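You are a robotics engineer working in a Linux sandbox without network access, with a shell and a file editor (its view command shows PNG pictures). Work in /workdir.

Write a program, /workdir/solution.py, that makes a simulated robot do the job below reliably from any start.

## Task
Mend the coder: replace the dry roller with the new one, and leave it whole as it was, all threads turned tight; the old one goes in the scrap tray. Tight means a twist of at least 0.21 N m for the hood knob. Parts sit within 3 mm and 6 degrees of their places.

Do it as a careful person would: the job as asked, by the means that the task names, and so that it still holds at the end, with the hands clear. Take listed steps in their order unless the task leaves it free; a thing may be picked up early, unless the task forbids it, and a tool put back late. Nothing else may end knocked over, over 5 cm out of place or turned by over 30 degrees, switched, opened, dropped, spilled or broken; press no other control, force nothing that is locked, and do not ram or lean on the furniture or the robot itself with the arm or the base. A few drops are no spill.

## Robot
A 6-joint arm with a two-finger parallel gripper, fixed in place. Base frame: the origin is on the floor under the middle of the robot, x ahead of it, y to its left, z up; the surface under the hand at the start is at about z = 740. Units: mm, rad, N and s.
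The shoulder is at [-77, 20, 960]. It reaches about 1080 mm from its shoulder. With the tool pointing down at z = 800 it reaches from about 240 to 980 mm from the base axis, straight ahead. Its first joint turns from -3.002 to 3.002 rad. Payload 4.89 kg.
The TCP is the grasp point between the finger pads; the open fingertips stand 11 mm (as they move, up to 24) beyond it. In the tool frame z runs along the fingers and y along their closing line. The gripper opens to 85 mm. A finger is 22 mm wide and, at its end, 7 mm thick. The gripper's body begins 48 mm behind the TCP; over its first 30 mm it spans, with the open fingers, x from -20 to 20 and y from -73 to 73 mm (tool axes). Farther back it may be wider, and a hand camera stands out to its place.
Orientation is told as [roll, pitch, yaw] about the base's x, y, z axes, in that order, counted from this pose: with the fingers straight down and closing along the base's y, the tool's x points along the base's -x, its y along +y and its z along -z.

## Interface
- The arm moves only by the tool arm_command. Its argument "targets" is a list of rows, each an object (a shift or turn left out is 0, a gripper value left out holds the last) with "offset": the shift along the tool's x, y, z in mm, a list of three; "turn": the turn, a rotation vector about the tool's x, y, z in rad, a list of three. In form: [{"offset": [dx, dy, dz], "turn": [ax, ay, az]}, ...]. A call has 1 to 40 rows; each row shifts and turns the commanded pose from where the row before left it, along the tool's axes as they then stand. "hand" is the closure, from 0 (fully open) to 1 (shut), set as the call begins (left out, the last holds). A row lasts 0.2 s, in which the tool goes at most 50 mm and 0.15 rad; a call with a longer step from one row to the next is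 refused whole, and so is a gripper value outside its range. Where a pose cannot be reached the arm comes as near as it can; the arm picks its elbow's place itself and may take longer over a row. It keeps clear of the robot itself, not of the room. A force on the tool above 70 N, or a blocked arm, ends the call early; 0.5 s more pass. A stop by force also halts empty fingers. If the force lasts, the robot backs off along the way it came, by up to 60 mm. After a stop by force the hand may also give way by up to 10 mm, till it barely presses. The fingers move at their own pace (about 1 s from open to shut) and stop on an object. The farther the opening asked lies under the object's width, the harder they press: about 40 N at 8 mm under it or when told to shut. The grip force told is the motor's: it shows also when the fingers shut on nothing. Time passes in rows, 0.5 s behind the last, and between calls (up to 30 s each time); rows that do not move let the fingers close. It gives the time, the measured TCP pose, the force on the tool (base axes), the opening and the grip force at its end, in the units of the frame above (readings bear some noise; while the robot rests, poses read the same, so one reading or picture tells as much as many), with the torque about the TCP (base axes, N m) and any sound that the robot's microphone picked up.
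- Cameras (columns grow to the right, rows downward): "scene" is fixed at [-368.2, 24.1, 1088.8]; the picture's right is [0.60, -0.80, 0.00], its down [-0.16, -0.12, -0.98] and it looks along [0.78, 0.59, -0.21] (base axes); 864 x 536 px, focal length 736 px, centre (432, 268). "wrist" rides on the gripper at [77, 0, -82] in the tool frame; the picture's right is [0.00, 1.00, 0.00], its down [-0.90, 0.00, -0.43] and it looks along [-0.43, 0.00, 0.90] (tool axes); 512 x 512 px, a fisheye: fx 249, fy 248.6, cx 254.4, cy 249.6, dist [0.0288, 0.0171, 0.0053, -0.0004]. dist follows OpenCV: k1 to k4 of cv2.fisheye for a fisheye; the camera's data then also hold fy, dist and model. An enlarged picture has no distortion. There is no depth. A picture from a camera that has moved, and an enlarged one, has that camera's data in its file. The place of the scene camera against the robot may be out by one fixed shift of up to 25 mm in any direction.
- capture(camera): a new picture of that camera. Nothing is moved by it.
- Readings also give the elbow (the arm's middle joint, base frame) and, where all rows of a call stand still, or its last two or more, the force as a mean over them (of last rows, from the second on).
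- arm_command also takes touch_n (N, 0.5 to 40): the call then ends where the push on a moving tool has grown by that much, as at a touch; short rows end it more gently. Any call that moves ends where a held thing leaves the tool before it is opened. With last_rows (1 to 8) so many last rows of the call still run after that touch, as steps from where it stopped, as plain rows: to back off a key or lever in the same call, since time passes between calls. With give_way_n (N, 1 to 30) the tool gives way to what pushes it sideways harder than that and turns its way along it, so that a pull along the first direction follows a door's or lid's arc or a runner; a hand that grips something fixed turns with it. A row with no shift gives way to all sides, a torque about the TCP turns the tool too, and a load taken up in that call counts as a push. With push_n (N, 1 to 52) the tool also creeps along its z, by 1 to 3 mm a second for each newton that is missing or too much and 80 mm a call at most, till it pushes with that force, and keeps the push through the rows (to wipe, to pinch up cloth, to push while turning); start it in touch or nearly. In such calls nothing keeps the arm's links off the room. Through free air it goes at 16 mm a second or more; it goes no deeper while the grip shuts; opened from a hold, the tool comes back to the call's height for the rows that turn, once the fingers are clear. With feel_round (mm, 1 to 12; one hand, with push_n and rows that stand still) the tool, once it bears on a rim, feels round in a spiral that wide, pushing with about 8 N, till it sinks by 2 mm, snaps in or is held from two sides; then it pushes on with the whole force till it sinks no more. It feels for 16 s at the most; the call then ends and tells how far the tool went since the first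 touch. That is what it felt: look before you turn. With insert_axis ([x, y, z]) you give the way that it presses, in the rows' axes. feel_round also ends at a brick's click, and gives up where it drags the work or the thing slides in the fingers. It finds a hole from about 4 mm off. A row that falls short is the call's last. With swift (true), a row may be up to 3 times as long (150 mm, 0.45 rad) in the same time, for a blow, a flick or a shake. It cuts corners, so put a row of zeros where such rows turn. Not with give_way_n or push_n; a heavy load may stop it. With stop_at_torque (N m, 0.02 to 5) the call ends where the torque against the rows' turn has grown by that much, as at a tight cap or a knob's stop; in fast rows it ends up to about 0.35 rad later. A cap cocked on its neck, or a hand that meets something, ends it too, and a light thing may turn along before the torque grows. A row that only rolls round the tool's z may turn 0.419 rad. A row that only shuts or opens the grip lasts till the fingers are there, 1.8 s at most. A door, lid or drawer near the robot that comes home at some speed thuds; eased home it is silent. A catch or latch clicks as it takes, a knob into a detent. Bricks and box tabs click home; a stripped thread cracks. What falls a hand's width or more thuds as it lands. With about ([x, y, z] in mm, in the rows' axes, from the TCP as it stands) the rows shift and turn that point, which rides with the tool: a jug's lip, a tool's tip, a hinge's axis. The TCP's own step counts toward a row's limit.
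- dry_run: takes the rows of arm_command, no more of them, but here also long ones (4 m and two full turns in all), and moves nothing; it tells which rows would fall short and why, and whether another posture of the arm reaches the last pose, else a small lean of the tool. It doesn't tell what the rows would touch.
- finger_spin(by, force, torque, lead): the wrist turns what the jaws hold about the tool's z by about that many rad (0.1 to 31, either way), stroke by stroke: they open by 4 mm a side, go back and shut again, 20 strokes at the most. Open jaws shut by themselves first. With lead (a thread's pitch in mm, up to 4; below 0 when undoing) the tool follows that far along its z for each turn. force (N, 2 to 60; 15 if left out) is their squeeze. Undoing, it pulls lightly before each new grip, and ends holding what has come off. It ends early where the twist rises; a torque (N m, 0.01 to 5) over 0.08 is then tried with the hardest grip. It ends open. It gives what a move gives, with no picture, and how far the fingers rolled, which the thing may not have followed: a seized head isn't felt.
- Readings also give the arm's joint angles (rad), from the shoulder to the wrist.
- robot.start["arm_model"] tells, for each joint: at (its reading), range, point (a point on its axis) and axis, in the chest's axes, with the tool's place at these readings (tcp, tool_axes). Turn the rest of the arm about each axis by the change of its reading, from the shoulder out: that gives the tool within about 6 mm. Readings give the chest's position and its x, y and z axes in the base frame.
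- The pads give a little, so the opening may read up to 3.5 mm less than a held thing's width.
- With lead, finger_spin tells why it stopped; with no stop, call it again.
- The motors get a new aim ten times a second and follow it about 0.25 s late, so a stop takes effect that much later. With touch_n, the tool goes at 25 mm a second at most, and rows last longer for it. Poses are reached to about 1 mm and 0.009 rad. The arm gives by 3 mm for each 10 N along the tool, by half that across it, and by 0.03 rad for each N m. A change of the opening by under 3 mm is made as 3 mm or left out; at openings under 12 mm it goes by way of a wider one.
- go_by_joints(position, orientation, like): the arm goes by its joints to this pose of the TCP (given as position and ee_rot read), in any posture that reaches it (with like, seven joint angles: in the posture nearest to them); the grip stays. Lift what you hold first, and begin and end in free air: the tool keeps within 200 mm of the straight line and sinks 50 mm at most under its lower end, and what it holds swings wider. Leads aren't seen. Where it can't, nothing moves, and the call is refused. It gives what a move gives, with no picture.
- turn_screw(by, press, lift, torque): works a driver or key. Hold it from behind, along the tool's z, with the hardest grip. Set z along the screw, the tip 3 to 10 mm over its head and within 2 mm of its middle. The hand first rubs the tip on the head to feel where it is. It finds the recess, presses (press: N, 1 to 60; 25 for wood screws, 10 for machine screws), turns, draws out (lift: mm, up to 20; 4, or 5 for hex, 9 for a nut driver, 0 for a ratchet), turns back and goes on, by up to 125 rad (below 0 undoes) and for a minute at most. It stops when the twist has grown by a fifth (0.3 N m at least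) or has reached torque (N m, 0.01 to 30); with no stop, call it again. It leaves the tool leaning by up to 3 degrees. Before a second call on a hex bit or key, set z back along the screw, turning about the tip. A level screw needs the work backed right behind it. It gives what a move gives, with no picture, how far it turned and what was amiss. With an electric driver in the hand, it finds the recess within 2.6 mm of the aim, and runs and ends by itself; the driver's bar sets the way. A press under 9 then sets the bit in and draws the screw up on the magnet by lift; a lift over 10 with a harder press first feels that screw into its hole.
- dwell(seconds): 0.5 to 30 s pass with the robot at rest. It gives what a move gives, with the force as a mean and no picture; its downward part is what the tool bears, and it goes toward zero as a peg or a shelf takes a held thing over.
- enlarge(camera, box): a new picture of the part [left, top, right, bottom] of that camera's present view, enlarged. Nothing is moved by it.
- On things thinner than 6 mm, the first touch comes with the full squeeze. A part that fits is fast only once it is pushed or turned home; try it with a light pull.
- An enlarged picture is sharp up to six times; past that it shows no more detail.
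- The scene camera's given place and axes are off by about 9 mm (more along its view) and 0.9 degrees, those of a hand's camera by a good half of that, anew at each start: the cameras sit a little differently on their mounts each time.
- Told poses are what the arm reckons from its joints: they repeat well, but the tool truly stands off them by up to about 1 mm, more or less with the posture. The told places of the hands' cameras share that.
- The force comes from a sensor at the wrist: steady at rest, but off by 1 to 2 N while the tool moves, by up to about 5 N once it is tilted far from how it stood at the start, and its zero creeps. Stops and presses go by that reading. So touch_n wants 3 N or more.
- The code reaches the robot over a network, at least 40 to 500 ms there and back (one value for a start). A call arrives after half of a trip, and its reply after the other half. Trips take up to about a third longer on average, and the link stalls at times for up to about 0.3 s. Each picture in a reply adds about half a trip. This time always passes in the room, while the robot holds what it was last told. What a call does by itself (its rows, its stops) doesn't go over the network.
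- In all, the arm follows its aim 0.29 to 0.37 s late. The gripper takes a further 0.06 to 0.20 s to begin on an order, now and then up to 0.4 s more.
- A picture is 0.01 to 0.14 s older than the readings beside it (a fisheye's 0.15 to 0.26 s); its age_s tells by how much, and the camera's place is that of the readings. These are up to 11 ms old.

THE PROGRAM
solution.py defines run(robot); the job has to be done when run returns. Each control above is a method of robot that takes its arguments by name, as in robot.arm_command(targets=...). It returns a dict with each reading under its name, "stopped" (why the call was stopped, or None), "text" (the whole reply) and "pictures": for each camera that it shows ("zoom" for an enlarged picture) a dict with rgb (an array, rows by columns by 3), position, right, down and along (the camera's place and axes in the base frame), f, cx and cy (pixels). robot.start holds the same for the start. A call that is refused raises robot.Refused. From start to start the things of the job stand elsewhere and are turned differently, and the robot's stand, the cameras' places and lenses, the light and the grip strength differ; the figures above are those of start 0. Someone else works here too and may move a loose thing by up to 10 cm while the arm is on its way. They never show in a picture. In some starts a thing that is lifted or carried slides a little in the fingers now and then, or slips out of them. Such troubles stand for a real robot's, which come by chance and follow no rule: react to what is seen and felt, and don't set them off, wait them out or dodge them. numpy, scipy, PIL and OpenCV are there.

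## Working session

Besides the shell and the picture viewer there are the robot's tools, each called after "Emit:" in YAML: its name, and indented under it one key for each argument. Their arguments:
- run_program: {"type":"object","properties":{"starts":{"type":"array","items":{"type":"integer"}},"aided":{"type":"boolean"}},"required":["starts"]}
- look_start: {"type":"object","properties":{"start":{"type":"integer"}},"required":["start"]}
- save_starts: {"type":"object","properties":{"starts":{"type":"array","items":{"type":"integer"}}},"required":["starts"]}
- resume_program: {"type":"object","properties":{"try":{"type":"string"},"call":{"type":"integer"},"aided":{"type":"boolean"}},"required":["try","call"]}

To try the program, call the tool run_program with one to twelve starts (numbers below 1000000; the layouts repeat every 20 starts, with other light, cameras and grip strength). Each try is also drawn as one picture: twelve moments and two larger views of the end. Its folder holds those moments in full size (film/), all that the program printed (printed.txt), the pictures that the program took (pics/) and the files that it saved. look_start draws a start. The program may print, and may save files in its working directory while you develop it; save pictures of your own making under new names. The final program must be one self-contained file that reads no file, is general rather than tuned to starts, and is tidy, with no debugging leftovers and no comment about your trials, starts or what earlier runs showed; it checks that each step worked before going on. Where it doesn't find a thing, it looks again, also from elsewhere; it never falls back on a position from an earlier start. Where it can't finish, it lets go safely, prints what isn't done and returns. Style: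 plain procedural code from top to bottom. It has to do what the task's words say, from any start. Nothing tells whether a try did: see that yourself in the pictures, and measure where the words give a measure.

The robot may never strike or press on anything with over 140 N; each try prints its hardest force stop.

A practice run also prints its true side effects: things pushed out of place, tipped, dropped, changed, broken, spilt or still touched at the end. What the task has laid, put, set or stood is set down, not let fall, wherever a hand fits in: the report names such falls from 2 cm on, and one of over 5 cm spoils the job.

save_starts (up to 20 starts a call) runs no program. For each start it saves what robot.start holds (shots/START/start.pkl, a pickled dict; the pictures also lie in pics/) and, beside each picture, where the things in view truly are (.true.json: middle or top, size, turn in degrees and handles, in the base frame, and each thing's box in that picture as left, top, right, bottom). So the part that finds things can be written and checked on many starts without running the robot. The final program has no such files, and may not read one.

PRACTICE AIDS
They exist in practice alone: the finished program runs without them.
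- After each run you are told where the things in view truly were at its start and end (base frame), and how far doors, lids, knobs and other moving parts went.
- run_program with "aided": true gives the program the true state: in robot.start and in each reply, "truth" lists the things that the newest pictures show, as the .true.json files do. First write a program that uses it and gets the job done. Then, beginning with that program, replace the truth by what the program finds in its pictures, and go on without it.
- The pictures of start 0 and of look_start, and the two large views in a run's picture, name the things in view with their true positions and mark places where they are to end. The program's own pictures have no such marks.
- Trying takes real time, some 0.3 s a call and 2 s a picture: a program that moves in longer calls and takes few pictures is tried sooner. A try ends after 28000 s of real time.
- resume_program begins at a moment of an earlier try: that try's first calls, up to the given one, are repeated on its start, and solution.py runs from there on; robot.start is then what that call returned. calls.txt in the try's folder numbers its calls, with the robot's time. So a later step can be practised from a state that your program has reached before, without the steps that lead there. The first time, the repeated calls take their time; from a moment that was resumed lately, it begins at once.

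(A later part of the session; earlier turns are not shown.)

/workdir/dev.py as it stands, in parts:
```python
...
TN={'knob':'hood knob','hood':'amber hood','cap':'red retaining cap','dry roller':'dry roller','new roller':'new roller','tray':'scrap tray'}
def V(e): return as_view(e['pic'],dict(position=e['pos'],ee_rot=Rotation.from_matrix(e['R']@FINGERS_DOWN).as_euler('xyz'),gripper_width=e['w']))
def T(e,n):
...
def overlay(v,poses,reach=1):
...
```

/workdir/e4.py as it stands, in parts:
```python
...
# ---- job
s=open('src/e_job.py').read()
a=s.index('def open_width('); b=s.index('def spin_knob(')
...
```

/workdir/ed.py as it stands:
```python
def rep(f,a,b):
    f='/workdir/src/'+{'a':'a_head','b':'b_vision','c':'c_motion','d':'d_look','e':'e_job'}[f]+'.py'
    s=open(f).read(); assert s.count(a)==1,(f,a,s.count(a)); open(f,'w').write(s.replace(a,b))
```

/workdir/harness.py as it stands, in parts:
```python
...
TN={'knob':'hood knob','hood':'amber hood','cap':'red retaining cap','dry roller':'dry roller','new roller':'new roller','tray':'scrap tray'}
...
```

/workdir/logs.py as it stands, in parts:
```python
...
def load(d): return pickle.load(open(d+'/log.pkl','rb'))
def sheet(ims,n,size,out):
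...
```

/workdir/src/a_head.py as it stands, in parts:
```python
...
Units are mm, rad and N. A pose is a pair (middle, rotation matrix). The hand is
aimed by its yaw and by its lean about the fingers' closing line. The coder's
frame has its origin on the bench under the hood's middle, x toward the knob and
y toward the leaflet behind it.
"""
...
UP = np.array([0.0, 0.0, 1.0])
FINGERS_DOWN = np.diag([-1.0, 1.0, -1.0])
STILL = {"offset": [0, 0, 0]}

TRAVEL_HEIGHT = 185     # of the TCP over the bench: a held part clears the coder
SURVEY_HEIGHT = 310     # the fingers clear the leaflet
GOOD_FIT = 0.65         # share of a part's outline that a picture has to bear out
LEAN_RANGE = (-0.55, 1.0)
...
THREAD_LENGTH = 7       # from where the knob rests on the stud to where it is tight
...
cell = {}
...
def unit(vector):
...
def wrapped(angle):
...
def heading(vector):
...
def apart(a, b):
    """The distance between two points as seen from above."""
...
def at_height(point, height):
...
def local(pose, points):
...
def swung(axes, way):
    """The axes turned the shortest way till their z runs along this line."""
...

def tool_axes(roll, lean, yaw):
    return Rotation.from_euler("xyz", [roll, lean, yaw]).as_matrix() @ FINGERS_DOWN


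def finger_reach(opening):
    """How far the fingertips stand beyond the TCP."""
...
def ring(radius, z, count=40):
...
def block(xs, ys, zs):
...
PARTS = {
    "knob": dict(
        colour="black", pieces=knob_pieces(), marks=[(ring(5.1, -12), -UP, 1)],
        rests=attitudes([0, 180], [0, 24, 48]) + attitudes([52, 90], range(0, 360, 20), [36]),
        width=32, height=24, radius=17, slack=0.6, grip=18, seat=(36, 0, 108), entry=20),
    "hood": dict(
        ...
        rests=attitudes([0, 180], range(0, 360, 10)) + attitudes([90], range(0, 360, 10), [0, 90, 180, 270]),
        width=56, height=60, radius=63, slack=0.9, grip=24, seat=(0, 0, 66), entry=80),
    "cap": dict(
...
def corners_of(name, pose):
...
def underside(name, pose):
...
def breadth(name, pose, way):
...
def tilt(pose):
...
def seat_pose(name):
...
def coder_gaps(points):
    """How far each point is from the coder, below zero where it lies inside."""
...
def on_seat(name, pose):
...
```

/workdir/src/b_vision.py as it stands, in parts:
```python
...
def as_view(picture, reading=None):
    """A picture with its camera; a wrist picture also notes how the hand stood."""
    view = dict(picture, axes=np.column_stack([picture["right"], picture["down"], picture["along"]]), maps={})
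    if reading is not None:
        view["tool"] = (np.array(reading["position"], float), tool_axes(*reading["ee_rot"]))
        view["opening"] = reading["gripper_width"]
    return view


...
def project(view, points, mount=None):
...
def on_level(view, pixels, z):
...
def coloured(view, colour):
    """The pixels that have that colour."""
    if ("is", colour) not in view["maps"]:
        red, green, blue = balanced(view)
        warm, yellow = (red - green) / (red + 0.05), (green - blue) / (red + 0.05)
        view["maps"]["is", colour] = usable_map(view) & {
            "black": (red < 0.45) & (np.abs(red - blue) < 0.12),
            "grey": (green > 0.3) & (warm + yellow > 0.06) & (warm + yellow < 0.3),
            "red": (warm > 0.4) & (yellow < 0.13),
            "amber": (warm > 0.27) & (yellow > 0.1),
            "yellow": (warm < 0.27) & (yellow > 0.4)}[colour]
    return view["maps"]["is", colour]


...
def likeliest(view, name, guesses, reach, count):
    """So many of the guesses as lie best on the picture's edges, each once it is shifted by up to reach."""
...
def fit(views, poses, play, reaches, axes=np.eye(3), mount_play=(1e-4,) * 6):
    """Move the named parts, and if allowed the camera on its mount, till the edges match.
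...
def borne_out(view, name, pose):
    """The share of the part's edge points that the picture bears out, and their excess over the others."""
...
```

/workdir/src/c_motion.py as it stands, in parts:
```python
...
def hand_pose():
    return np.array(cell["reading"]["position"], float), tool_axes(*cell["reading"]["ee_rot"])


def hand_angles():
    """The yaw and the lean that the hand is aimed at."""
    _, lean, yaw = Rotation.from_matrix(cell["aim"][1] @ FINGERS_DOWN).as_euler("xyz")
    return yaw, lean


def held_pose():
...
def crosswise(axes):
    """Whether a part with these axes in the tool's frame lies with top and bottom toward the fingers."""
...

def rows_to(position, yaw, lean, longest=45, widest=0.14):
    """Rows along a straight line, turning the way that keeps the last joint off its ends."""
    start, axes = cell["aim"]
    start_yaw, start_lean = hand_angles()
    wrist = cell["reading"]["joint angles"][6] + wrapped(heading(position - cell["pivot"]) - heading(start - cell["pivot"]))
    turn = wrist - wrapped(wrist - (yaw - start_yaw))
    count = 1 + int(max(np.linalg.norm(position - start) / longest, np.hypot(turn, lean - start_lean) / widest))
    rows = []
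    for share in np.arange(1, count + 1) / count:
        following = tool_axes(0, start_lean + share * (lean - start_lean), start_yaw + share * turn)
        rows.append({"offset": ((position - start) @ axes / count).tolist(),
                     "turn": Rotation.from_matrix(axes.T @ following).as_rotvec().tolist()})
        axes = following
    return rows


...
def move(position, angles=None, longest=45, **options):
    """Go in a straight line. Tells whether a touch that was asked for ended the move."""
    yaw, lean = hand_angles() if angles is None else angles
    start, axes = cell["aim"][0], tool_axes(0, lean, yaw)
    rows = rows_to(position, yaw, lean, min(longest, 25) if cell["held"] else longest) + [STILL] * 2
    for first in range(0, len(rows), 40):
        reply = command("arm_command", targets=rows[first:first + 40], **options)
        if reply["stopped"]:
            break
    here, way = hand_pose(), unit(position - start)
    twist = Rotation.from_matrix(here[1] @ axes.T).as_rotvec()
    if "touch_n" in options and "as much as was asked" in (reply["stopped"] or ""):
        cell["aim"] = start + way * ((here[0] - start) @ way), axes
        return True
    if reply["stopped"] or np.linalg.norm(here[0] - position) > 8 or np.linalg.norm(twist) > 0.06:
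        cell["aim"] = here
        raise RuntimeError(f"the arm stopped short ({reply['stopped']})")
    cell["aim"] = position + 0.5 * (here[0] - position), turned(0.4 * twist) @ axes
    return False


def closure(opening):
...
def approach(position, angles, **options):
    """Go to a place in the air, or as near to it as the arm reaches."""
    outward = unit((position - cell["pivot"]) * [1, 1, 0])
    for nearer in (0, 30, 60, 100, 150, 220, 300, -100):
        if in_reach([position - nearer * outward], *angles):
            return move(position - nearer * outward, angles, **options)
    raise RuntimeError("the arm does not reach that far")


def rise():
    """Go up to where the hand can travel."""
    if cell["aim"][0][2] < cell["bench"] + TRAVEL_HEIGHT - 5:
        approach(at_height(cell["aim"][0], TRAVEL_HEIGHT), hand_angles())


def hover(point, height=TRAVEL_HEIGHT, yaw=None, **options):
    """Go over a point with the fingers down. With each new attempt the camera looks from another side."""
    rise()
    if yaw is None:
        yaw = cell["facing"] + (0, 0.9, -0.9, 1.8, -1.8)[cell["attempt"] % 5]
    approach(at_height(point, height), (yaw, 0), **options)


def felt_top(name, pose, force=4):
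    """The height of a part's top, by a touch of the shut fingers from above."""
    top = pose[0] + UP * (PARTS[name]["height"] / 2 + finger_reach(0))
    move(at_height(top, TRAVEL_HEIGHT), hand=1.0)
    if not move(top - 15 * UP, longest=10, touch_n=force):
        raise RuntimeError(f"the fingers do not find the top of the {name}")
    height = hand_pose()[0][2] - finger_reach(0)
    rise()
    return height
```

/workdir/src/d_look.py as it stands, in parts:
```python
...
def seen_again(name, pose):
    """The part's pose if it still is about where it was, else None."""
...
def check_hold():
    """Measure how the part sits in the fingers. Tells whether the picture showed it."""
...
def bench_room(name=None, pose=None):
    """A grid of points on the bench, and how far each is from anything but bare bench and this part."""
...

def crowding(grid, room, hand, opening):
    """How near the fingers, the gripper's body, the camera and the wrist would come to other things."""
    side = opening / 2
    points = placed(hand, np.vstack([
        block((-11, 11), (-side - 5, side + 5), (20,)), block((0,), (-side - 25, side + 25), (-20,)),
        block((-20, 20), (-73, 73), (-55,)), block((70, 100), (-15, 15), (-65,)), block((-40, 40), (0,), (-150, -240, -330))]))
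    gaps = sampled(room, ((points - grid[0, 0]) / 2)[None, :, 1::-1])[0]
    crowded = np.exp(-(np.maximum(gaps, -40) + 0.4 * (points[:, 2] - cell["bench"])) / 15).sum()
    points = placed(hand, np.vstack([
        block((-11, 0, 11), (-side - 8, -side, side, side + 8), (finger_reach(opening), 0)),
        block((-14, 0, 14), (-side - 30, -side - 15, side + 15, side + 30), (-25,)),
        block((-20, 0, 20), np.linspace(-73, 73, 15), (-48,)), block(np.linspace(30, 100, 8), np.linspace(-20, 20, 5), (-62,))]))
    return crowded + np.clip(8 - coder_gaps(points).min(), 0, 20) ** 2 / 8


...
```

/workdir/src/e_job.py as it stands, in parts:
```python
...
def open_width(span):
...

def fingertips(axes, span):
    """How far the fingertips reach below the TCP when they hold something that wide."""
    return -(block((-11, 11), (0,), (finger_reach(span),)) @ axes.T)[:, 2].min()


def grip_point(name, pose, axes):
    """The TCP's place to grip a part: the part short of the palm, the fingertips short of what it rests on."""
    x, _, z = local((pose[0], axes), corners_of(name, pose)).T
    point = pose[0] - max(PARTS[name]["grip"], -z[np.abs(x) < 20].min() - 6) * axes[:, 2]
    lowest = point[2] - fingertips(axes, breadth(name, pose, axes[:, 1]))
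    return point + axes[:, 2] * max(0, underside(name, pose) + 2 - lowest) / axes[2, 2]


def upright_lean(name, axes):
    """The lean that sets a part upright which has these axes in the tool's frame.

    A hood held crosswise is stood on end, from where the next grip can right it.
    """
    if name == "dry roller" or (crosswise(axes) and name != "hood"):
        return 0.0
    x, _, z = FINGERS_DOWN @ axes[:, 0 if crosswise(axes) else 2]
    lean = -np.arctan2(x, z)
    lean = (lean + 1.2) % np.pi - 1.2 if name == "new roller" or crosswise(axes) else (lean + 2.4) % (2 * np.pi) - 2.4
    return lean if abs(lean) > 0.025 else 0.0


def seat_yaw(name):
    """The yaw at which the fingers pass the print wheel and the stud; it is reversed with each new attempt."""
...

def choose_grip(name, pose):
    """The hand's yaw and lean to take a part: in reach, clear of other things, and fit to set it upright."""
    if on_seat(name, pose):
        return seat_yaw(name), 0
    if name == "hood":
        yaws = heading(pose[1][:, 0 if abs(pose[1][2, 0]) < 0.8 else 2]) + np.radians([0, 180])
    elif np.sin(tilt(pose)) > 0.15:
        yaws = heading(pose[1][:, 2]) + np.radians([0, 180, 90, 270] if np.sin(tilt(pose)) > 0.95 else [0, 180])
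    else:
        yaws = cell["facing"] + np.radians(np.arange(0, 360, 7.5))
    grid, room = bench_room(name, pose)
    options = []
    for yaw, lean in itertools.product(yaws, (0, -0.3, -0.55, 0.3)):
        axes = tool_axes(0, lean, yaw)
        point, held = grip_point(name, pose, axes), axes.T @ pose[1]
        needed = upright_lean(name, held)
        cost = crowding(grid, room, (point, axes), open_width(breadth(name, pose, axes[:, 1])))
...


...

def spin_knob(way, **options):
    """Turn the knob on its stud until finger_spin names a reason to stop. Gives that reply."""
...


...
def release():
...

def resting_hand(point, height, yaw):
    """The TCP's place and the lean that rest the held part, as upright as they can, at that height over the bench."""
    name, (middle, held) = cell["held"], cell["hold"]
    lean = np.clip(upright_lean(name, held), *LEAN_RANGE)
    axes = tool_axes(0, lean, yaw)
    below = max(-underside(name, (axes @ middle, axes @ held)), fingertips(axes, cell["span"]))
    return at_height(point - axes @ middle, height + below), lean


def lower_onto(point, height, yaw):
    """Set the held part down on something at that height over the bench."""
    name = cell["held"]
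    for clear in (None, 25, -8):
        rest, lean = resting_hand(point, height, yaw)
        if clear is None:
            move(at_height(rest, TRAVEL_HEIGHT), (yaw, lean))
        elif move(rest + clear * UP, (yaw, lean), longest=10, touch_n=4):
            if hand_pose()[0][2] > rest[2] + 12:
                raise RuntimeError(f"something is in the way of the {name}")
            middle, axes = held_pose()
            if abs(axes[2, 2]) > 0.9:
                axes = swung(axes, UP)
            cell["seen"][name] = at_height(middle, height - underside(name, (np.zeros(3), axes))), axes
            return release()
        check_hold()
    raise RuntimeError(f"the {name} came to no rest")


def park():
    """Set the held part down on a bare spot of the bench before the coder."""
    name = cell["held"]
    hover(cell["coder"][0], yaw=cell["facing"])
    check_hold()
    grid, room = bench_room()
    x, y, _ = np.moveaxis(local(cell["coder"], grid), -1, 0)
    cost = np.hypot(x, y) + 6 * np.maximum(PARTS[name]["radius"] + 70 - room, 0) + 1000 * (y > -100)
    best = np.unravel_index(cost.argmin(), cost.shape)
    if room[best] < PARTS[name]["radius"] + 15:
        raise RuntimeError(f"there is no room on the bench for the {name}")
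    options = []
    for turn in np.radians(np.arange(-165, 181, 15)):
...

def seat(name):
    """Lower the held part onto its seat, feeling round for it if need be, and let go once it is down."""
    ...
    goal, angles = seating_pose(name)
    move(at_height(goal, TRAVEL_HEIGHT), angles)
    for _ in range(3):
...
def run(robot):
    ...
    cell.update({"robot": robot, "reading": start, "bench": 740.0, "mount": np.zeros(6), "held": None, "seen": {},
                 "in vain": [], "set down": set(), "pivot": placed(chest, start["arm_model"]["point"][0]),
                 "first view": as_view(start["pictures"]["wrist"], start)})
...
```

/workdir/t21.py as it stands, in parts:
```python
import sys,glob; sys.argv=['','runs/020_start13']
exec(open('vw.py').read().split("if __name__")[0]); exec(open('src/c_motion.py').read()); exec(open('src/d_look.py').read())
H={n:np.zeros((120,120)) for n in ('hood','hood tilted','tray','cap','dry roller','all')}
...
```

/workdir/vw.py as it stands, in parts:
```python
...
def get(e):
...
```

View /workdir/w/a.png

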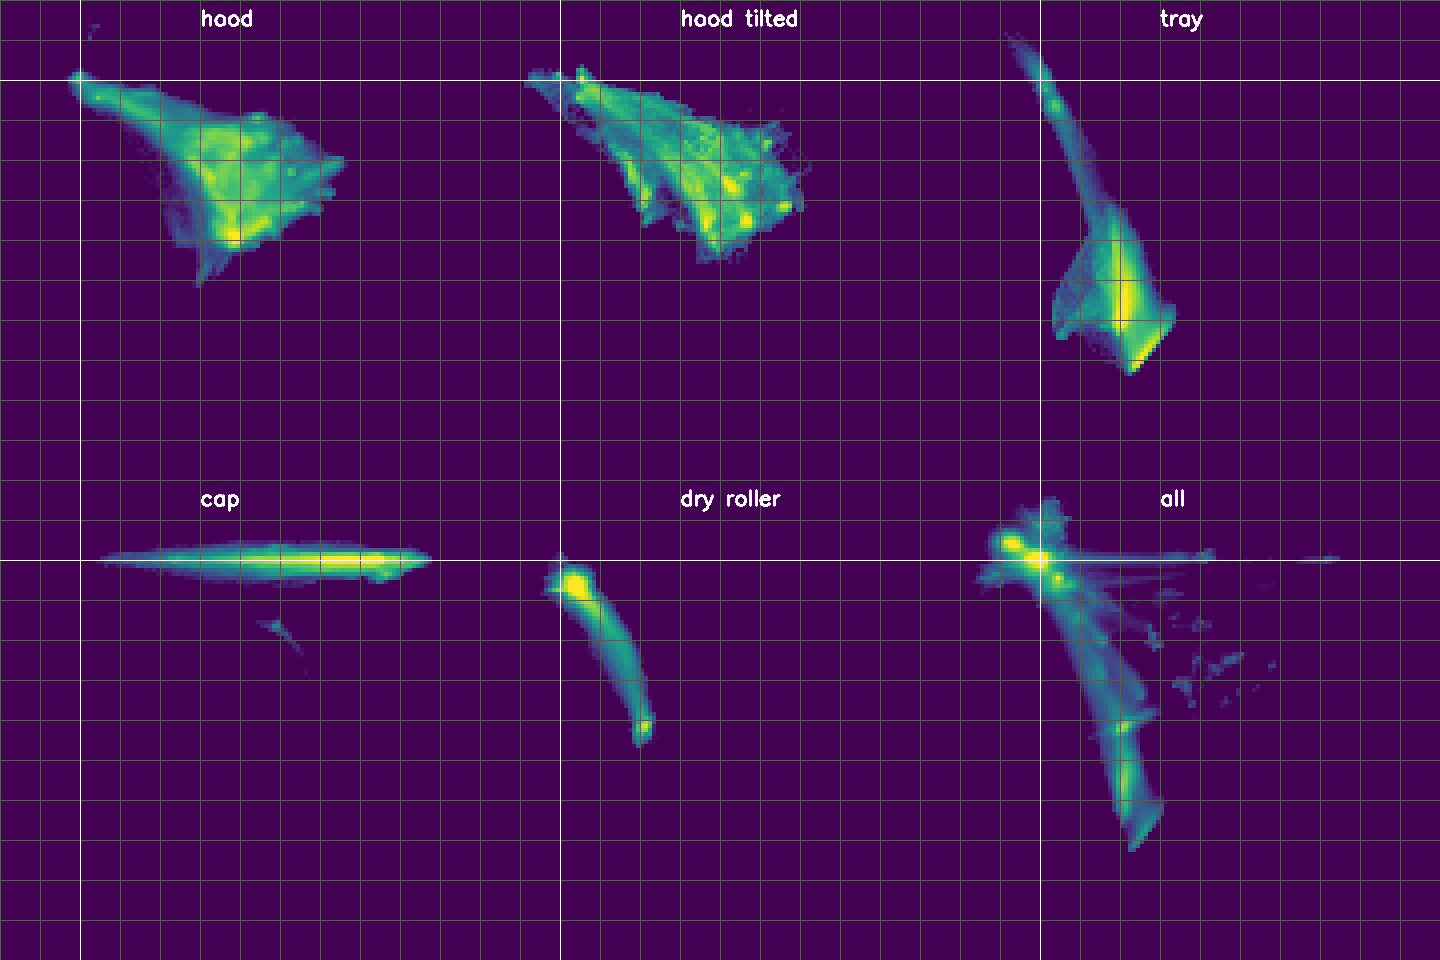

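```bash
cd /workdir && grep -B3 "stopped short" runs/022_start20/log.txt | cut -c1-330; python - <<'E'
import glob,re,collections
S=collections.defaultdict(list)
for d in sorted(glob.glob('runs/01[5-8]_*')+glob.glob('runs/02[12]_*')):
    try: L=open(d+'/log.txt').read().split('\n')
    except: continue
    last=None;name=None
    for l in L:
        m=re.match(r'take (\D+?) \[',l)
        if m: name=m[1]; last={'hood':24,'knob':18,'cap':19}.get(name,17)
        m=re.match(r'\s+hold True \[\s*(\S+)\s+(\S+)\s+([\d.]+)\s*\] lean (\S+)',l)
        if m and last:
            z=float(m[3])
            if abs(z-last)>2.5: S[name].append((d[5:],round(z-last,1),m[1],m[4]))
            last=z
for k,v in S.items(): print(k,v)
E
```

```text
!! put_on the hood needs a new grip
park
      279 arm_command {} t 641.2 [392.1, 618.6, 928.2] [-0.054, 0.01, 1.56] F [19.64, -3.66, 0.51] T [-0.15, -1.51, -0.05] w 56.4 j7 -0.656 
!! park the arm stopped short (None)
park
      281 arm_command {} t 643.1 [377.2, 621.8, 922.9] [0.054, -0.009, 1.567] F [2.0, -1.06, 0.03] T [0.12, -0.04, -0.01] w 58.5 j7 -0.681 
!! park the arm stopped short (None)
--
put_on hood
locate hood
      300 arm_command {'hand': 0.0} t 668.2 [594.8, 540.7, 924.5] [-0.005, 0.715, 1.497] F [0.2, 0.8, 1.1] T [-0.01, 0.02, 0.03] w 85.2 j7 -0.606 ['out of reach, approached as far as the arm can: row 3 (row 3: joint 3 at its end (1 is at the shoulder); short by 2.0 mm and 0.07 rad)']
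!! locate the arm stopped short (None)
!! put_on the arm stopped short (None)
hood [('017_start0', 2.7, '1.8', '0.0'), ('018_start7', 4.4, '-0.3', '0.0'), ('021_start1', 4.2, '2.2', '0.0'), ('021_start6', 3.8, '0.7', '0.0'), ('022_start20', 20.2, '0.8', '0.0'), ('022_start20', 8.0, '-1.2', '58.7'), ('022_start20', 31.6, '0.2', '72.6'), ('022_start20', -17.6, '3.4', '48.4'), ('022_start28', 7.6, '-0.2', '92.5')]
dry roller [('017_start0', -4.0, '-0.', '0.0'), ('018_start1', -3.6, '-0.4', '1.9'), ('021_start6', -4.2, '1.3', '0.0'), ('022_start20', -8.1, '0.8', '0.0'), ('022_start20', -3.3, '0.2', '0.0'), ('022_start33', -3.4, '1.', '0.0')]
new roller [('021_start1', 4.6, '0.8', '0.0'), ('022_start30', 2.6, '1.', '0.0')]
```

```bash
cd /workdir && for r in 022_start20 022_start33 021_start6; do awk '/^take dry roller/{p=1} /^put_on/{p=0} p' runs/$r/log.txt | sed -E "s/truth.*('dry rolle', [^)]*).*/\1/; s/truth.*//" | grep -v "dry_run\|tray" | cut -c1-150 | sed -n 9,26p; echo; done
```

```text
   fit 122 dry roller 1 from [379.5 619.4 798.1][ 0. -0.  0.] -> [379.9 619.7 798.1][ 0.1 -0.   0. ] 0.79 0.1s
      123 arm_command {'touch_n': 4} t 393.8 [379.9, 619.5, 815.0] [0.0, 0.002, -0.009] F [-0.04, -0.4, 0.43] T [0.03, -0.03, 0.01] w 60.0 j7 0.909 
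      124 enlarge [172, 225, 343, 396] 'dry rolle', [378.0, 620.0, 798.0], 0.0, 0
   fit 124 dry roller 1 from [379.9 619.7 798.1][ 0.1 -0.   0. ] -> None  0.1s
   fit 124 dry roller 1 from [379.9 619.7 798.1][ 0.1 -0.   0. ] -> [379.5 619.8 798.9][-172.8    2.7  173.1] 0.78 0.1s
      125 arm_command {'hand': 0.67} t 396.8 [379.9, 619.5, 815.3] [0.002, -0.005, -0.009] F [-0.04, -0.85, 0.66] T [0.14, 0.0, 0.01] w 36.0 j7 0.909 
      126 arm_command {} t 399.2 [380.1, 619.7, 835.7] [0.002, -0.005, -0.009] F [0.03, -0.55, -0.45] T [0.07, -0.02, -0.01] w 36.0 j7 0.909 
      128 arm_command {} t 401.7 [380.0, 619.5, 924.9] [0.002, -0.005, -0.009] F [-0.09, -0.6, -0.22] T [0.03, -0.01, -0.01] w 36.0 j7 0.909 
      130 arm_command {} t 406.1 [66.5, 576.3, 924.8] [0.005, 0.0, 1.562] F [0.02, -0.54, -0.32] T [0.06, 0.06, 0.0] w 36.0 j7 -0.239 
      131 enlarge [156, 118, 354, 316] 'dry rolle', [66.0, 575.0, 915.0], 90.0, 0
lower_onto [ 67.22 576.55 755.19] 4 2.23
      132 arm_command {} t 409.1 [67.2, 577.0, 924.7] [-0.002, -0.004, 2.231] F [-0.01, -0.39, -0.01] T [0.04, 0.03, 0.0] w 36.0 j7 -0.906 
      133 enlarge [172, 224, 344, 396] 'dry rolle', [67.0, 576.0, 915.0], 128.0, 0
   fit 133 dry roller 1 from [ 67.2 576.5 908.3][ -54.7    2.6 -176.6] -> None  0.1s
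   fit 133 dry roller 13 from [ 67.2 576.5 908.3][ -54.7    2.6 -176.6] -> [ 68.1 576.7 915.8][ -53.5    2.1 -177.4] 0.95 0.2s
   hold True [ 0.8 -0.5  8.9] lean 0.0
      134 arm_command {'touch_n': 4} t 416.9 [66.1, 576.1, 794.6] [0.0, 0.005, 2.231] F [-0.16, -0.43, -0.02] T [0.08, -0.05, 0.02] w 36.0 j7 -0.902 
      135 enlarge [166, 229, 347, 409] 'dry rolle', [66.0, 575.0, 789.0], 128.0, 1

   fit 119 dry roller 1 from [670.1 276.8 798.2][-43.3  -0.    0. ] -> [670.3 277.2 798.2][-43.2  -0.    0. ] 0.83 0.0s
      120 arm_command {'touch_n': 4} t 354.9 [670.4, 277.0, 815.1] [0.002, -0.005, -0.789] F [-0.54, 0.36, 0.0] T [-0.04, -0.09, -0.01] w 60.3 j7 1.01
      121 enlarge [165, 224, 336, 395] 'dry rolle', [670.0, 277.0, 798.0], -45.0, 0
   fit 121 dry roller 1 from [670.3 277.2 798.2][-43.2  -0.    0. ] -> None  0.1s
   fit 121 dry roller 1 from [670.3 277.2 798.2][-43.2  -0.    0. ] -> [669.7 277.  799.5][137.4   2.3 178.9] 0.81 0.1s
      122 arm_command {'hand': 0.67} t 357.3 [670.4, 277.1, 815.2] [0.001, -0.005, -0.78] F [-0.46, 0.45, 0.13] T [-0.08, -0.06, -0.01] w 35.9 j7 1.00
      123 arm_command {} t 359.5 [670.3, 277.0, 835.3] [0.001, -0.005, -0.78] F [-0.31, 0.7, -1.31] T [-0.08, 0.02, -0.01] w 35.9 j7 1.005 
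      125 arm_command {} t 361.6 [670.5, 277.1, 925.4] [-0.003, 0.0, -0.78] F [-0.44, 0.62, -0.66] T [-0.06, -0.01, -0.03] w 35.9 j7 1.005 
      127 arm_command {} t 365.2 [462.5, 381.0, 925.6] [0.006, 0.005, 0.786] F [-0.15, 0.52, -0.82] T [0.01, 0.06, -0.05] w 35.9 j7 -0.272 
      128 enlarge [154, 117, 352, 315] 'dry rolle', [462.0, 381.0, 910.0], 45.0, 1
lower_onto [462.13 381.24 755.3 ] 4 0.83
      129 arm_command {} t 366.8 [462.5, 382.0, 925.6] [-0.002, -0.002, 0.831] F [0.51, 0.18, -0.6] T [0.03, 0.1, -0.01] w 35.9 j7 -0.314 
      130 enlarge [163, 224, 336, 397] 'dry rolle', [462.0, 382.0, 910.0], 47.0, 0
   fit 130 dry roller 1 from [462.6 381.2 909.9][-135.5    2.1 -176. ] -> [461.6 381.5 912. ][-137.9    1.8 -175.2] 0.99 0.1s
   hold True [ 1.   0.3 13.6] lean 0.0
      131 arm_command {'touch_n': 4} t 373.1 [462.9, 381.6, 799.2] [-0.002, -0.002, 0.831] F [-0.14, 0.61, -0.25] T [-0.08, -0.01, -0.01] w 35.9 j7 -0
      132 enlarge [163, 225, 339, 401] 'dry rolle', [463.0, 381.0, 784.0], 47.0, 0
   fit 132 dry roller 1 from [462.  381.1 785.6][-136.1    1.8 -177. ] -> [463.1 381.9 784.7][-135.3    2.3 -178. ] 0.93 0.0s

   fit 121 dry roller 1 from [706.5 312.  798.1][-45.9   0.    0. ] -> [706.6 312.4 798.1][-45.7  -0.    0. ] 0.76 0.0s
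      122 arm_command {'touch_n': 4} t 372.8 [706.8, 312.0, 815.1] [-0.002, 0.0, -0.779] F [0.2, -0.03, -0.17] T [0.0, 0.05, 0.0] w 60.0 j7 1.04 
      123 enlarge [177, 225, 348, 397] 'dry rolle', [706.0, 313.0, 798.0], -45.0, 0
   fit 123 dry roller 1 from [706.6 312.4 798.1][-45.7  -0.    0. ] -> None  0.0s
   fit 123 dry roller 1 from [706.6 312.4 798.1][-45.7  -0.    0. ] -> [706.8 312.7 799.2][143.3   2.9 171.3] 0.79 0.0s
      124 arm_command {'hand': 0.67} t 374.7 [706.8, 312.0, 815.3] [-0.002, 0.0, -0.779] F [0.19, -0.05, -0.01] T [-0.02, 0.01, 0.0] w 36.0 j7 1.04 
      125 arm_command {} t 376.9 [706.5, 312.0, 835.1] [-0.002, 0.0, -0.779] F [0.15, -0.2, -1.06] T [0.02, 0.02, -0.01] w 36.0 j7 1.04 
      127 arm_command {} t 379.1 [706.5, 311.9, 924.9] [-0.002, 0.0, -0.779] F [0.08, -0.06, -0.86] T [-0.02, 0.08, -0.02] w 36.0 j7 1.04 
      129 arm_command {} t 382.9 [594.0, 519.1, 924.9] [0.004, -0.005, 0.789] F [0.2, -0.18, -0.78] T [0.0, 0.04, -0.01] w 36.0 j7 -0.199 
      130 enlarge [155, 116, 360, 321] 'dry rolle', [593.0, 518.0, 911.0], 45.0, 0
lower_onto [594.14 518.78 762.53] 4 0.77
      131 arm_command {} t 384.6 [594.9, 519.3, 925.2] [-0.004, 0.0, 0.77] F [0.23, -0.44, -0.75] T [0.05, 0.04, -0.01] w 36.0 j7 -0.18 
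      132 enlarge [177, 226, 349, 399] 'dry rolle', [594.0, 518.0, 911.0], 44.0, 0
   fit 132 dry roller 1 from [594.2 519.2 909.1][-140.4    2.9 -176.2] -> [594.  518.4 912.4][-140.2    2.2 -175.2] 0.95 0.0s
   hold True [ 1.3  0.  12.8] lean 0.0
      133 arm_command {'touch_n': 4} t 391.1 [595.2, 519.3, 798.4] [-0.004, 0.0, 0.77] F [0.24, 0.02, -0.59] T [-0.02, 0.01, 0.01] w 36.0 j7 -0.18 
      134 enlarge [174, 227, 351, 404] 'dry rolle', [594.0, 518.0, 784.0], 44.0, 0
   fit 134 dry roller 1 from [594.3 518.4 785.6][-141.8    2.2 -173.6] -> [595.3 518.8 784.6][-138.8    2.8 -174.7] 0.99 0.0s
```

```bash
cd /workdir && cp -r src old/src_022 && cat > e7.py <<'E'
from ed import rep
import re
# ---- angles with roll
rep('a','''def tool_axes(roll, lean, yaw):
    return Rotation.from_euler("xyz", [roll, lean, yaw]).as_matrix() @ FINGERS_DOWN
''','''def tool_axes(yaw, lean, roll=0):
    return Rotation.from_euler("ZXY", [yaw, roll, lean]).as_matrix() @ FINGERS_DOWN


def tool_pose(reading):
    return np.array(reading["position"], float), Rotation.from_euler("xyz", reading["ee_rot"]).as_matrix() @ FINGERS_DOWN
''')
rep('a','''aimed by its yaw and by its lean about the fingers' closing line. The coder's
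frame has its origin on the bench under the hood's middle, x toward the knob and
y toward the leaflet behind it.''','''aimed by its angles: the yaw, the lean about the fingers' closing line and the
roll of that line out of the level. The coder's frame has its origin on the bench
under the hood's middle, x toward the knob and y toward the leaflet behind it.''')
rep('a','TRAVEL_HEIGHT = 185     # of the TCP over the bench: a held part clears the coder','TRAVEL_HEIGHT = 185     # of the TCP over the bench')
rep('a','slack=0.9, grip=24,','slack=0.9, grip=12,')
rep('b','''(np.array(reading["position"], float), tool_axes(*reading["ee_rot"]))''','tool_pose(reading)')
rep('b','''"amber": (warm > 0.27) & (yellow > 0.1),''','''"amber": (warm > 0.13) & (yellow > 0.2 * warm) & (yellow < 1.7 * warm),''')
rep('c','''    return np.array(cell["reading"]["position"], float), tool_axes(*cell["reading"]["ee_rot"])''','''    return tool_pose(cell["reading"])''')
rep('c','''    """The yaw and the lean that the hand is aimed at."""
    _, lean, yaw = Rotation.from_matrix(cell["aim"][1] @ FINGERS_DOWN).as_euler("xyz")
    return yaw, lean
''','''    """The yaw, the lean and the roll that the hand is aimed at."""
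    return Rotation.from_matrix(cell["aim"][1] @ FINGERS_DOWN).as_euler("ZXY")[[0, 2, 1]]
''')
s=open('src/c_motion.py').read()
a=s.index('def rows_to'); b=s.index('    for first in range(0, len(rows), 40)')
s=s[:a]+'''def rows_to(position, angles, longest=45, widest=0.14):
    """Rows along a straight line, turning the way that keeps the last joint off its ends."""
    (start, axes), start_angles = cell["aim"], hand_angles()
    turn = np.append(angles, 0)[:3] - start_angles
    sweep = wrapped(heading(position - cell["pivot"]) - heading(start - cell["pivot"]))
    wrist = cell["reading"]["joint angles"][6] + sweep
    turn[0] = wrist - wrapped(wrist - turn[0])
    count = 1 + int(max(np.linalg.norm(position - start) / longest, np.linalg.norm(turn) / widest))
    rows = []
    for share in np.arange(1, count + 1) / count:
        following = tool_axes(*(start_angles + share * turn))
        rows.append({"offset": ((position - start) @ axes / count).tolist(),
                     "turn": Rotation.from_matrix(axes.T @ following).as_rotvec().tolist()})
        axes = following
    return rows


def in_reach(path, angles):
    """Whether the hand can get to each of these points in turn."""
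    onward = np.diff(path, axis=0) @ tool_axes(*angles)
    rows = rows_to(path[0], angles, 300, 0.8) + [{"offset": step.tolist()} for step in onward]
    return "would fall short" not in cell["robot"].dry_run(targets=rows)


def move(position, angles=None, longest=45, **options):
    """Go in a straight line. Tells whether a touch that was asked for ended the move."""
    angles = hand_angles() if angles is None else angles
    start, axes = cell["aim"][0], tool_axes(*angles)
    rows = rows_to(position, angles, min(longest, 25) if cell["held"] else longest) + [STILL] * 2
'''+s[b:]
open('src/c_motion.py','w').write(s)
rep('c','in_reach([position - nearer * outward], *angles)','in_reach([position - nearer * outward], angles)')
rep('c','''def rise():
    """Go up to where the hand can travel."""
    if cell["aim"][0][2] < cell["bench"] + TRAVEL_HEIGHT - 5:
        approach(at_height(cell["aim"][0], TRAVEL_HEIGHT), hand_angles())
''','''def aloft(point, height=TRAVEL_HEIGHT):
    """The place over a point where the hand can travel: what it holds clears the coder at any lean."""
    hang = np.linalg.norm(corners_of(cell["held"], cell["hold"]), axis=1).max() if cell["held"] else 0
    return at_height(point, max(height, CODER_HEIGHT + hang))


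def rise():
    if cell["aim"][0][2] < aloft(cell["aim"][0])[2] - 5:
        approach(aloft(cell["aim"][0]), hand_angles())
''')
rep('c','approach(at_height(point, height), (yaw, 0), **options)','approach(aloft(point, height), (yaw, 0), **options)')
rep('c','move(at_height(top, TRAVEL_HEIGHT), hand=1.0)','move(aloft(top), hand=1.0)')
rep('a','GOOD_FIT = 0.65 ','CODER_HEIGHT = 115      # of the bare stud, with some air\nGOOD_FIT = 0.65 ')

s=open('src/e_job.py').read()
a=s.index('def fingertips'); b=s.index('def upright_lean')
s=s[:a]+'''def fingertips(axes, span):
    """How far the fingertips reach below the TCP as they close on something that wide."""
    side = open_width(span) / 2 + 7
    return -(block((-11, 11), (-side, side), (finger_reach(span),)) @ axes.T)[:, 2].min()


def grip_point(name, pose, axes):
    """The TCP's place to grip a part: the part no deeper than the pads, the fingertips short of what it rests on."""
    x, _, z = local((pose[0], axes), corners_of(name, pose)).T
    point = pose[0] - max(PARTS[name]["grip"], -z[np.abs(x) < 20].min() - 18) * axes[:, 2]
    lowest = point[2] - fingertips(axes, breadth(name, pose, axes[:, 1]))
    return point + axes[:, 2] * max(0, underside(name, pose) + 2 - lowest) / axes[2, 2]


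'''+s[b:]
a=s.index('def choose_grip'); b=s.index('def spin_knob')
s=s[:a]+'''def closing_lines(name, pose):
    """The directions in which the fingers can close squarely on a part."""
    if name == "hood":
        lines = [line for line in pose[1].T[1:] if abs(line[2]) < 0.75]
    elif np.sin(tilt(pose)) > 0.15:
        lines = [unit(np.cross(UP, pose[1][:, 2]))] + ([pose[1][:, 2]] if np.sin(tilt(pose)) > 0.95 else [])
    else:
        lines = list(ring(1, 0, 48)[:24] @ cell["coder"][1].T)
    return lines + [-line for line in lines]


def choose_grip(name, pose):
    """The hand's angles to take a part: in reach, clear of other things, and fit to set it upright."""
    if on_seat(name, pose):
        return seat_yaw(name), 0
    options = []
    for line, lean in itertools.product(closing_lines(name, pose), (0, -0.3, -0.55, 0.3)):
        yaw, roll = heading(line) - np.pi / 2, np.arcsin(line[2])
        axes = tool_axes(yaw, lean, roll)
        point, held = grip_point(name, pose, axes), axes.T @ pose[1]
        needed = upright_lean(name, held)
        cost = crowding((point, axes), open_width(breadth(name, pose, line)))
        cost += 0.05 * abs(wrapped(yaw - cell["facing"])) + 2 * abs(lean) + 2 * abs(roll)
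        cost += 5 * abs(needed - np.clip(needed, *LEAN_RANGE)) + 6 * (crosswise(held) and name != "dry roller")
        cost += sum(5 for other in cell["in vain"] if abs(wrapped(yaw - other)) < 0.2)
        options.append((cost, (yaw, lean, roll), point, point - 70 * axes[:, 2]))
    for _, angles, point, before in sorted(options, key=lambda option: option[0]):
        if in_reach([aloft(before), before, point, aloft(point)], angles):
            cell["in vain"].append(angles[0])
            return angles
    raise RuntimeError(f"the {name} is out of reach")


def straddle(name, pose):
    """Bring the open fingers down round a part, looking at it on the way. Gives its pose."""
    cell["room"] = bench_room(name, pose)
    angles = choose_grip(name, pose)
    axes = tool_axes(*angles)
    cell["span"] = breadth(name, pose, axes[:, 1])
    move(aloft(grip_point(name, pose, axes) - 70 * axes[:, 2]), angles, hand=closure(open_width(cell["span"])))
    for back in (70, 35, 0):
        if move(grip_point(name, pose, axes) - back * axes[:, 2], angles, longest=10, touch_n=4):
            raise RuntimeError(f"the hand touched something on its way to the {name}")
        found = seen_again(name, pose)
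        cell["seen"][name] = found or pose
        if not found or abs((found[0] - hand_pose()[0]) @ axes[:, 1]) > 7 or found[1][:, 2] @ pose[1][:, 2] < 0.9:
            raise RuntimeError(f"the {name} does not lie as it did")
        if abs(angles[1]) < 0.4 or np.linalg.norm(found[0] - pose[0]) > 6:
            pose = found
    return pose


'''+s[b:]
a=s.index('def resting_hand'); b=s.index('def seat(name)')
s=s[:a]+'''def resting_hand(point, height, yaw):
    """The TCP's place and the angles that rest the held part, as upright as they can, at that height over the bench."""
    name, (middle, held) = cell["held"], cell["hold"]
    angles = yaw, np.clip(upright_lean(name, held), *LEAN_RANGE)
    axes = tool_axes(*angles)
    below = max(-underside(name, (axes @ middle, axes @ held)), fingertips(axes, cell["span"]))
    return at_height(point - axes @ middle, height + below), angles


def lower_onto(point, height, yaw):
    """Set the held part down on something at that height over the bench."""
    name = cell["held"]
    rest, angles = resting_hand(point, height, yaw)
    move(aloft(rest), angles)
    for clear in (25, -8, -25):
        check_hold()
        rest, angles = resting_hand(point, height, yaw)
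        if move(rest + clear * UP, angles, longest=10, touch_n=4):
            break
    else:
        raise RuntimeError(f"the {name} came to no rest")
    check_hold()
    middle, axes = held_pose()
    if min(hand_pose()[0][2] - rest[2], underside(name, (middle, axes)) - cell["bench"] - height) > 12:
        raise RuntimeError(f"something is in the way of the {name}")
    if abs(axes[2, 2]) > 0.9:
        axes = swung(axes, UP)
    cell["seen"][name] = at_height(middle, height - underside(name, (np.zeros(3), axes))), axes
    release()


def park():
    """Set the held part down on a bare spot before the coder. A second try looks at the bench anew."""
    name = cell["held"]
    if not cell["room"]:
        hover(cell["coder"][0], yaw=cell["facing"])
        cell["room"] = bench_room()
    check_hold()
    grid, room = cell["room"]
    x, y, _ = np.moveaxis(local(cell["coder"], grid), -1, 0)
    stretch = np.maximum(apart(np.moveaxis(grid, -1, 0), cell["pivot"]) - 720, 0)
    cost = np.hypot(x, y) + stretch + 6 * np.maximum(PARTS[name]["radius"] + 70 - room, 0) + 1000 * (y > -100)
    best = np.unravel_index(cost.argmin(), cost.shape)
    options = []
    for turn in np.radians(np.arange(-165, 181, 15)):
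        rest, angles = resting_hand(grid[best], 0, hand_angles()[0] + turn)
        options.append((crowding((rest, tool_axes(*angles)), open_width(cell["span"])) + 0.1 * abs(turn), angles, rest))
    cell["room"] = None
    if room[best] < PARTS[name]["radius"] + 15:
        raise RuntimeError(f"there is no room on the bench for the {name}")
    for _, angles, rest in sorted(options, key=lambda option: option[0]):
        if in_reach([aloft(rest), rest], angles):
            return lower_onto(grid[best], 0, angles[0])
    raise RuntimeError(f"the arm does not reach the free spot for the {name}")


def seating_pose(name):
    """The TCP's place and the hand's angles that put the held part on its seat."""
    if not check_hold():
        raise RuntimeError(f"the picture does not show how the {name} sits in the fingers")
    part, (middle, axes) = PARTS[name], cell["hold"]
    lean = upright_lean(name, axes)
    overlap = finger_reach(cell["span"]) - middle[2] + part["height"] / 2
    if crosswise(axes) or abs(lean) > 0.15 or abs(middle[0]) > max(8, part["radius"] / 4) \\
            or not 4 < overlap < part["height"] + 0.5:
        raise RuntimeError(f"the {name} needs a new grip")
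    yaw = seat_yaw(name)
    if name == "hood":
        yaw = heading(cell["coder"][1][:, 0]) - heading(tool_axes(0, lean) @ axes[:, 0])
    rest = seat_pose(name)[0] + UP * (THREAD_LENGTH if name == "knob" else 0)
    return rest - tool_axes(yaw, lean) @ middle, (yaw, lean)


'''+s[b:]
s=s.replace('move(at_height(goal, TRAVEL_HEIGHT), angles)','move(aloft(goal), angles)')
s=s.replace('"in vain": [], "set down": set(),','"room": None, "in vain": [], "set down": set(),')
open('src/e_job.py','w').write(s)
rep('d','''def crowding(grid, room, hand, opening):
    """How near the fingers, the gripper's body, the camera and the wrist would come to other things."""
    side = opening / 2
''','''def crowding(hand, opening):
    """How near the fingers, the gripper's body, the camera and the wrist would come to other things."""
    (grid, room), side = cell["room"], opening / 2
''')
E
python e7.py; grep -n "tool_axes(\|TRAVEL_HEIGHT\|hand_angles()" src/*.py | cut -c1-170; sed -i "s/ee_rot=Rotation.from_matrix(e\['R'\]@FINGERS_DOWN).as_euler('xyz')/ee_rot=Rotation.from_matrix(e['R']@FINGERS_DOWN).as_euler('xyz')/" dev.py
```

```text
src/a_head.py:24:TRAVEL_HEIGHT = 185     # of the TCP over the bench
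src/a_head.py:78:def tool_axes(yaw, lean, roll=0):
src/c_motion.py:9:def hand_angles():
src/c_motion.py:46:    (start, axes), start_angles = cell["aim"], hand_angles()
src/c_motion.py:54:        following = tool_axes(*(start_angles + share * turn))
src/c_motion.py:63:    onward = np.diff(path, axis=0) @ tool_axes(*angles)
src/c_motion.py:70:    angles = hand_angles() if angles is None else angles
src/c_motion.py:71:    start, axes = cell["aim"][0], tool_axes(*angles)
src/c_motion.py:106:def aloft(point, height=TRAVEL_HEIGHT):
src/c_motion.py:114:        approach(aloft(cell["aim"][0]), hand_angles())
src/c_motion.py:117:def hover(point, height=TRAVEL_HEIGHT, yaw=None, **options):
src/d_look.py:75:        lookouts.insert(0, (cell["seen"][name][0], TRAVEL_HEIGHT))
src/d_look.py:79:        if pose and (height > TRAVEL_HEIGHT or apart(pose[0], point) > 20):
src/e_job.py:59:        axes = tool_axes(yaw, lean, roll)
src/e_job.py:78:    axes = tool_axes(*angles)
src/e_job.py:104:        move(seat + UP * (PARTS["knob"]["grip"] + lift), (hand_angles()[0], 0))
src/e_job.py:138:    axes = tool_axes(*angles)
src/e_job.py:179:        rest, angles = resting_hand(grid[best], 0, hand_angles()[0] + turn)
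src/e_job.py:180:        options.append((crowding((rest, tool_axes(*angles)), open_width(cell["span"])) + 0.1 * abs(turn), angles, rest))
src/e_job.py:202:        yaw = heading(cell["coder"][1][:, 0]) - heading(tool_axes(0, lean) @ axes[:, 0])
src/e_job.py:204:    return rest - tool_axes(yaw, lean) @ middle, (yaw, lean)
src/e_job.py:273:    hover(seat_pose(name)[0], yaw=hand_angles()[0], hand=0.0)
```

```bash
cd /workdir && cat > t22.py <<'E'
import sys,glob; A=sys.argv[1:]; sys.argv=['','runs/020_start13']
exec(open('vw.py').read().split("if __name__")[0]); exec(open('src/c_motion.py').read()); exec(open('src/d_look.py').read())
ims=[]
ANY=list(Rotation.random(2500,random_state=0).as_matrix())
for a in A:
    d,k=a.split(':'); n='hood'; e=[e for e in pickle.load(open('runs/'+d+'/views.pkl','rb')) if e['n']==int(k)][0]; v=get(e)
    t=[t for t in e['truth'] if t['name']==TN[n] and 'centre' in t][0]; c=np.array(t['centre']); t0=time.time()
    px=project(v,c+[6,-8,0])
    G=likeliest(v,n,[(on_level(v,px,740+l-underside(n,(np.zeros(3),ax))),ax) for ax in ANY for l in (0,36)],25,30); t1=time.time()
    P=[fit([v],{n:g},(8,8,8,.3,.3,.3),(12,8,5,3,2,1,.6))[0][n] for g in G]; R=[borne_out(v,n,p) for p in P]; o=np.argsort([-r[1] for r in R])
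    print(a,t['tilt'],f'{t1-t0:.0f}s {time.time()-t1:.0f}s')
    for i in o[:4]: print('   ',i,round(R[i][0],2),R[i][1],(P[i][0]-c).round(1),round(np.degrees(tilt(P[i]))),round(underside(n,P[i])-740),round(coder_gaps(corners_of(n,P[i])).min()))
    ims.append(overlay(v,{n:P[o[0]]}))
sheet(ims,min(len(ims),4),380,'w/a.png')
E
python t22.py 020_start5:72 020_start5:78 022_start28:434 022_start20:255
```

```text
020_start5:72 38 10s 1sTraceback (most recent call last):
  File "/workdir/t22.py", line 12, in <module>
    for i in o[:4]: print('   ',i,round(R[i][0],2),R[i][1],(P[i][0]-c).round(1),round(np.degrees(tilt(P[i]))),round(underside(n,P[i])-740),round(coder_gaps(corners_of(n,P[i])).min()))
                                                                                                                                                 ~~~~~~~~~~^^^^^^^^^^^^^^^^^^^^
  File "<string>", line 194, in coder_gaps
KeyError: 'seen'
```

View /workdir/w/a.png

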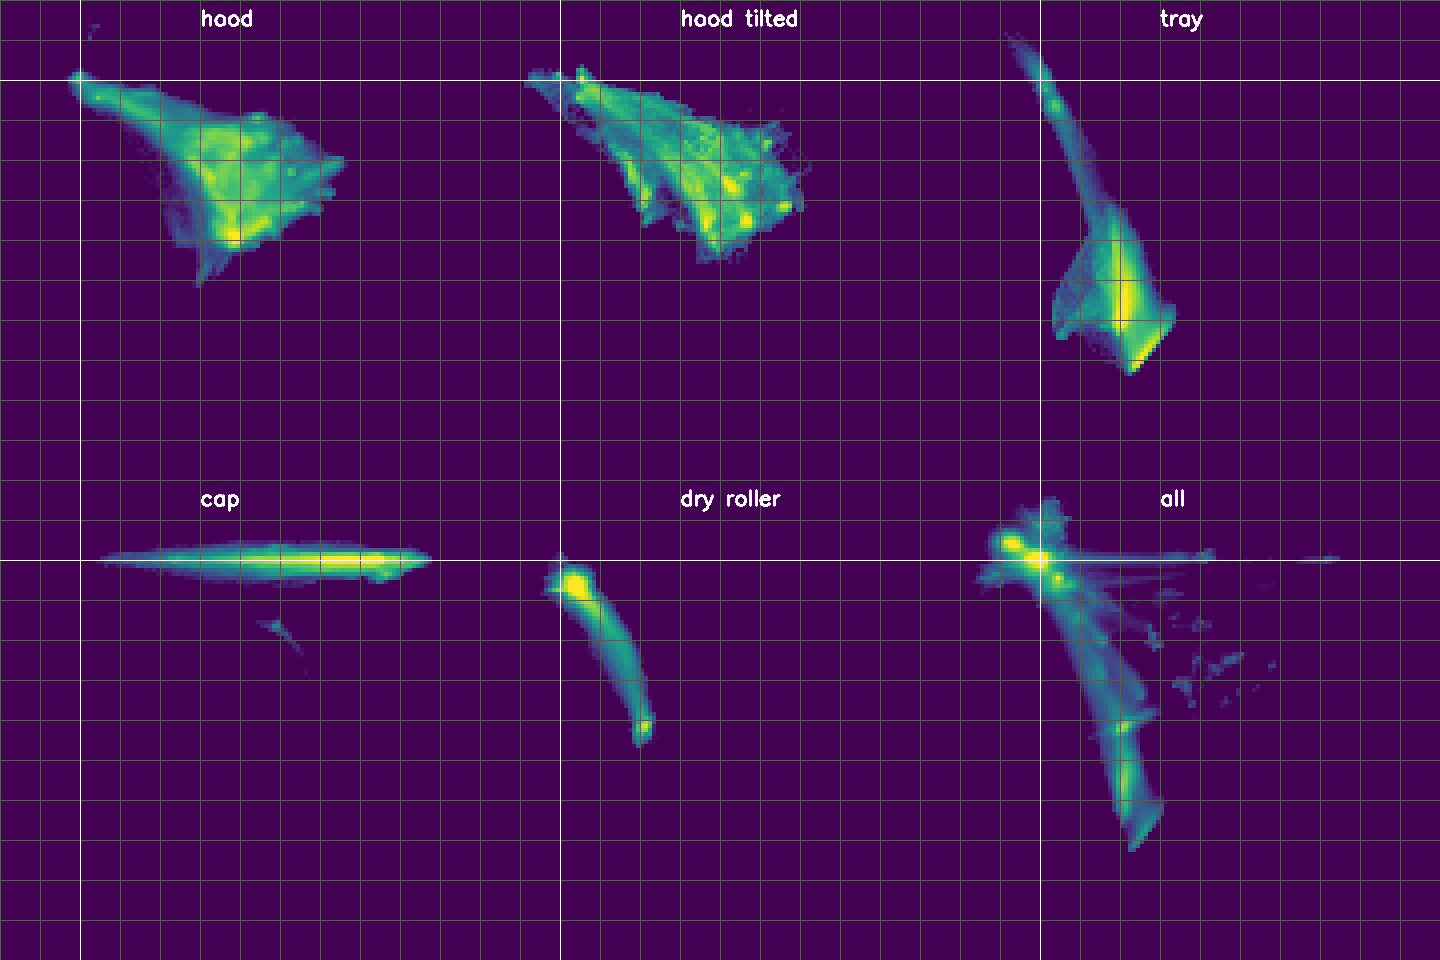

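```bash
cd /workdir && sed -i "s/^ims=\[\]/ims=[]; cell['seen']={}/" t22.py && python t22.py 020_start5:72 020_start5:78 022_start28:434 022_start20:255 && echo drawn
```

```text
020_start5:72 38 10s 1s
    13 0.79 28 [ 0.1 -0.3  1.2] 37 35 -7
    12 0.75 13 [-13.5  35.  -31.9] 140 -3 -35
    7 0.71 8 [-14.   36.  -33.2] 40 -3 -34
    9 0.7 6 [-12.4  34.1 -29.3] 122 4 -29
020_start5:78 38 14s 1s
    5 0.93 207 [ 0.4  0.4 -0.4] 38 33 -6
    22 0.93 204 [ 0.4  0.4 -0.4] 38 33 -6
    14 0.92 178 [ 0.5  0.8 -0.9] 142 33 -6
    1 0.92 178 [ 0.5  0.8 -1. ] 142 33 -6
022_start28:434 180 14s 0s
    23 1.0 172 [ 5.4 -0.9  2.1] 179 1 126
    11 0.99 170 [ 5.2 -0.8  2.3] 179 2 126
    12 0.99 167 [ 5.3 -0.8  2.3] 179 1 126
    0 0.99 165 [ 5.5 -0.9  2.1] 179 1 126
022_start20:255 90 12s 0s
    11 0.99 181 [0.9 1.1 0.5] 90 0 94
    22 0.98 177 [0.9 1.  0.6] 90 1 94
    0 0.99 171 [0.9 1.1 0.5] 90 0 94
    4 0.94 156 [0.8 1.1 0.4] 90 0 94
drawn
```

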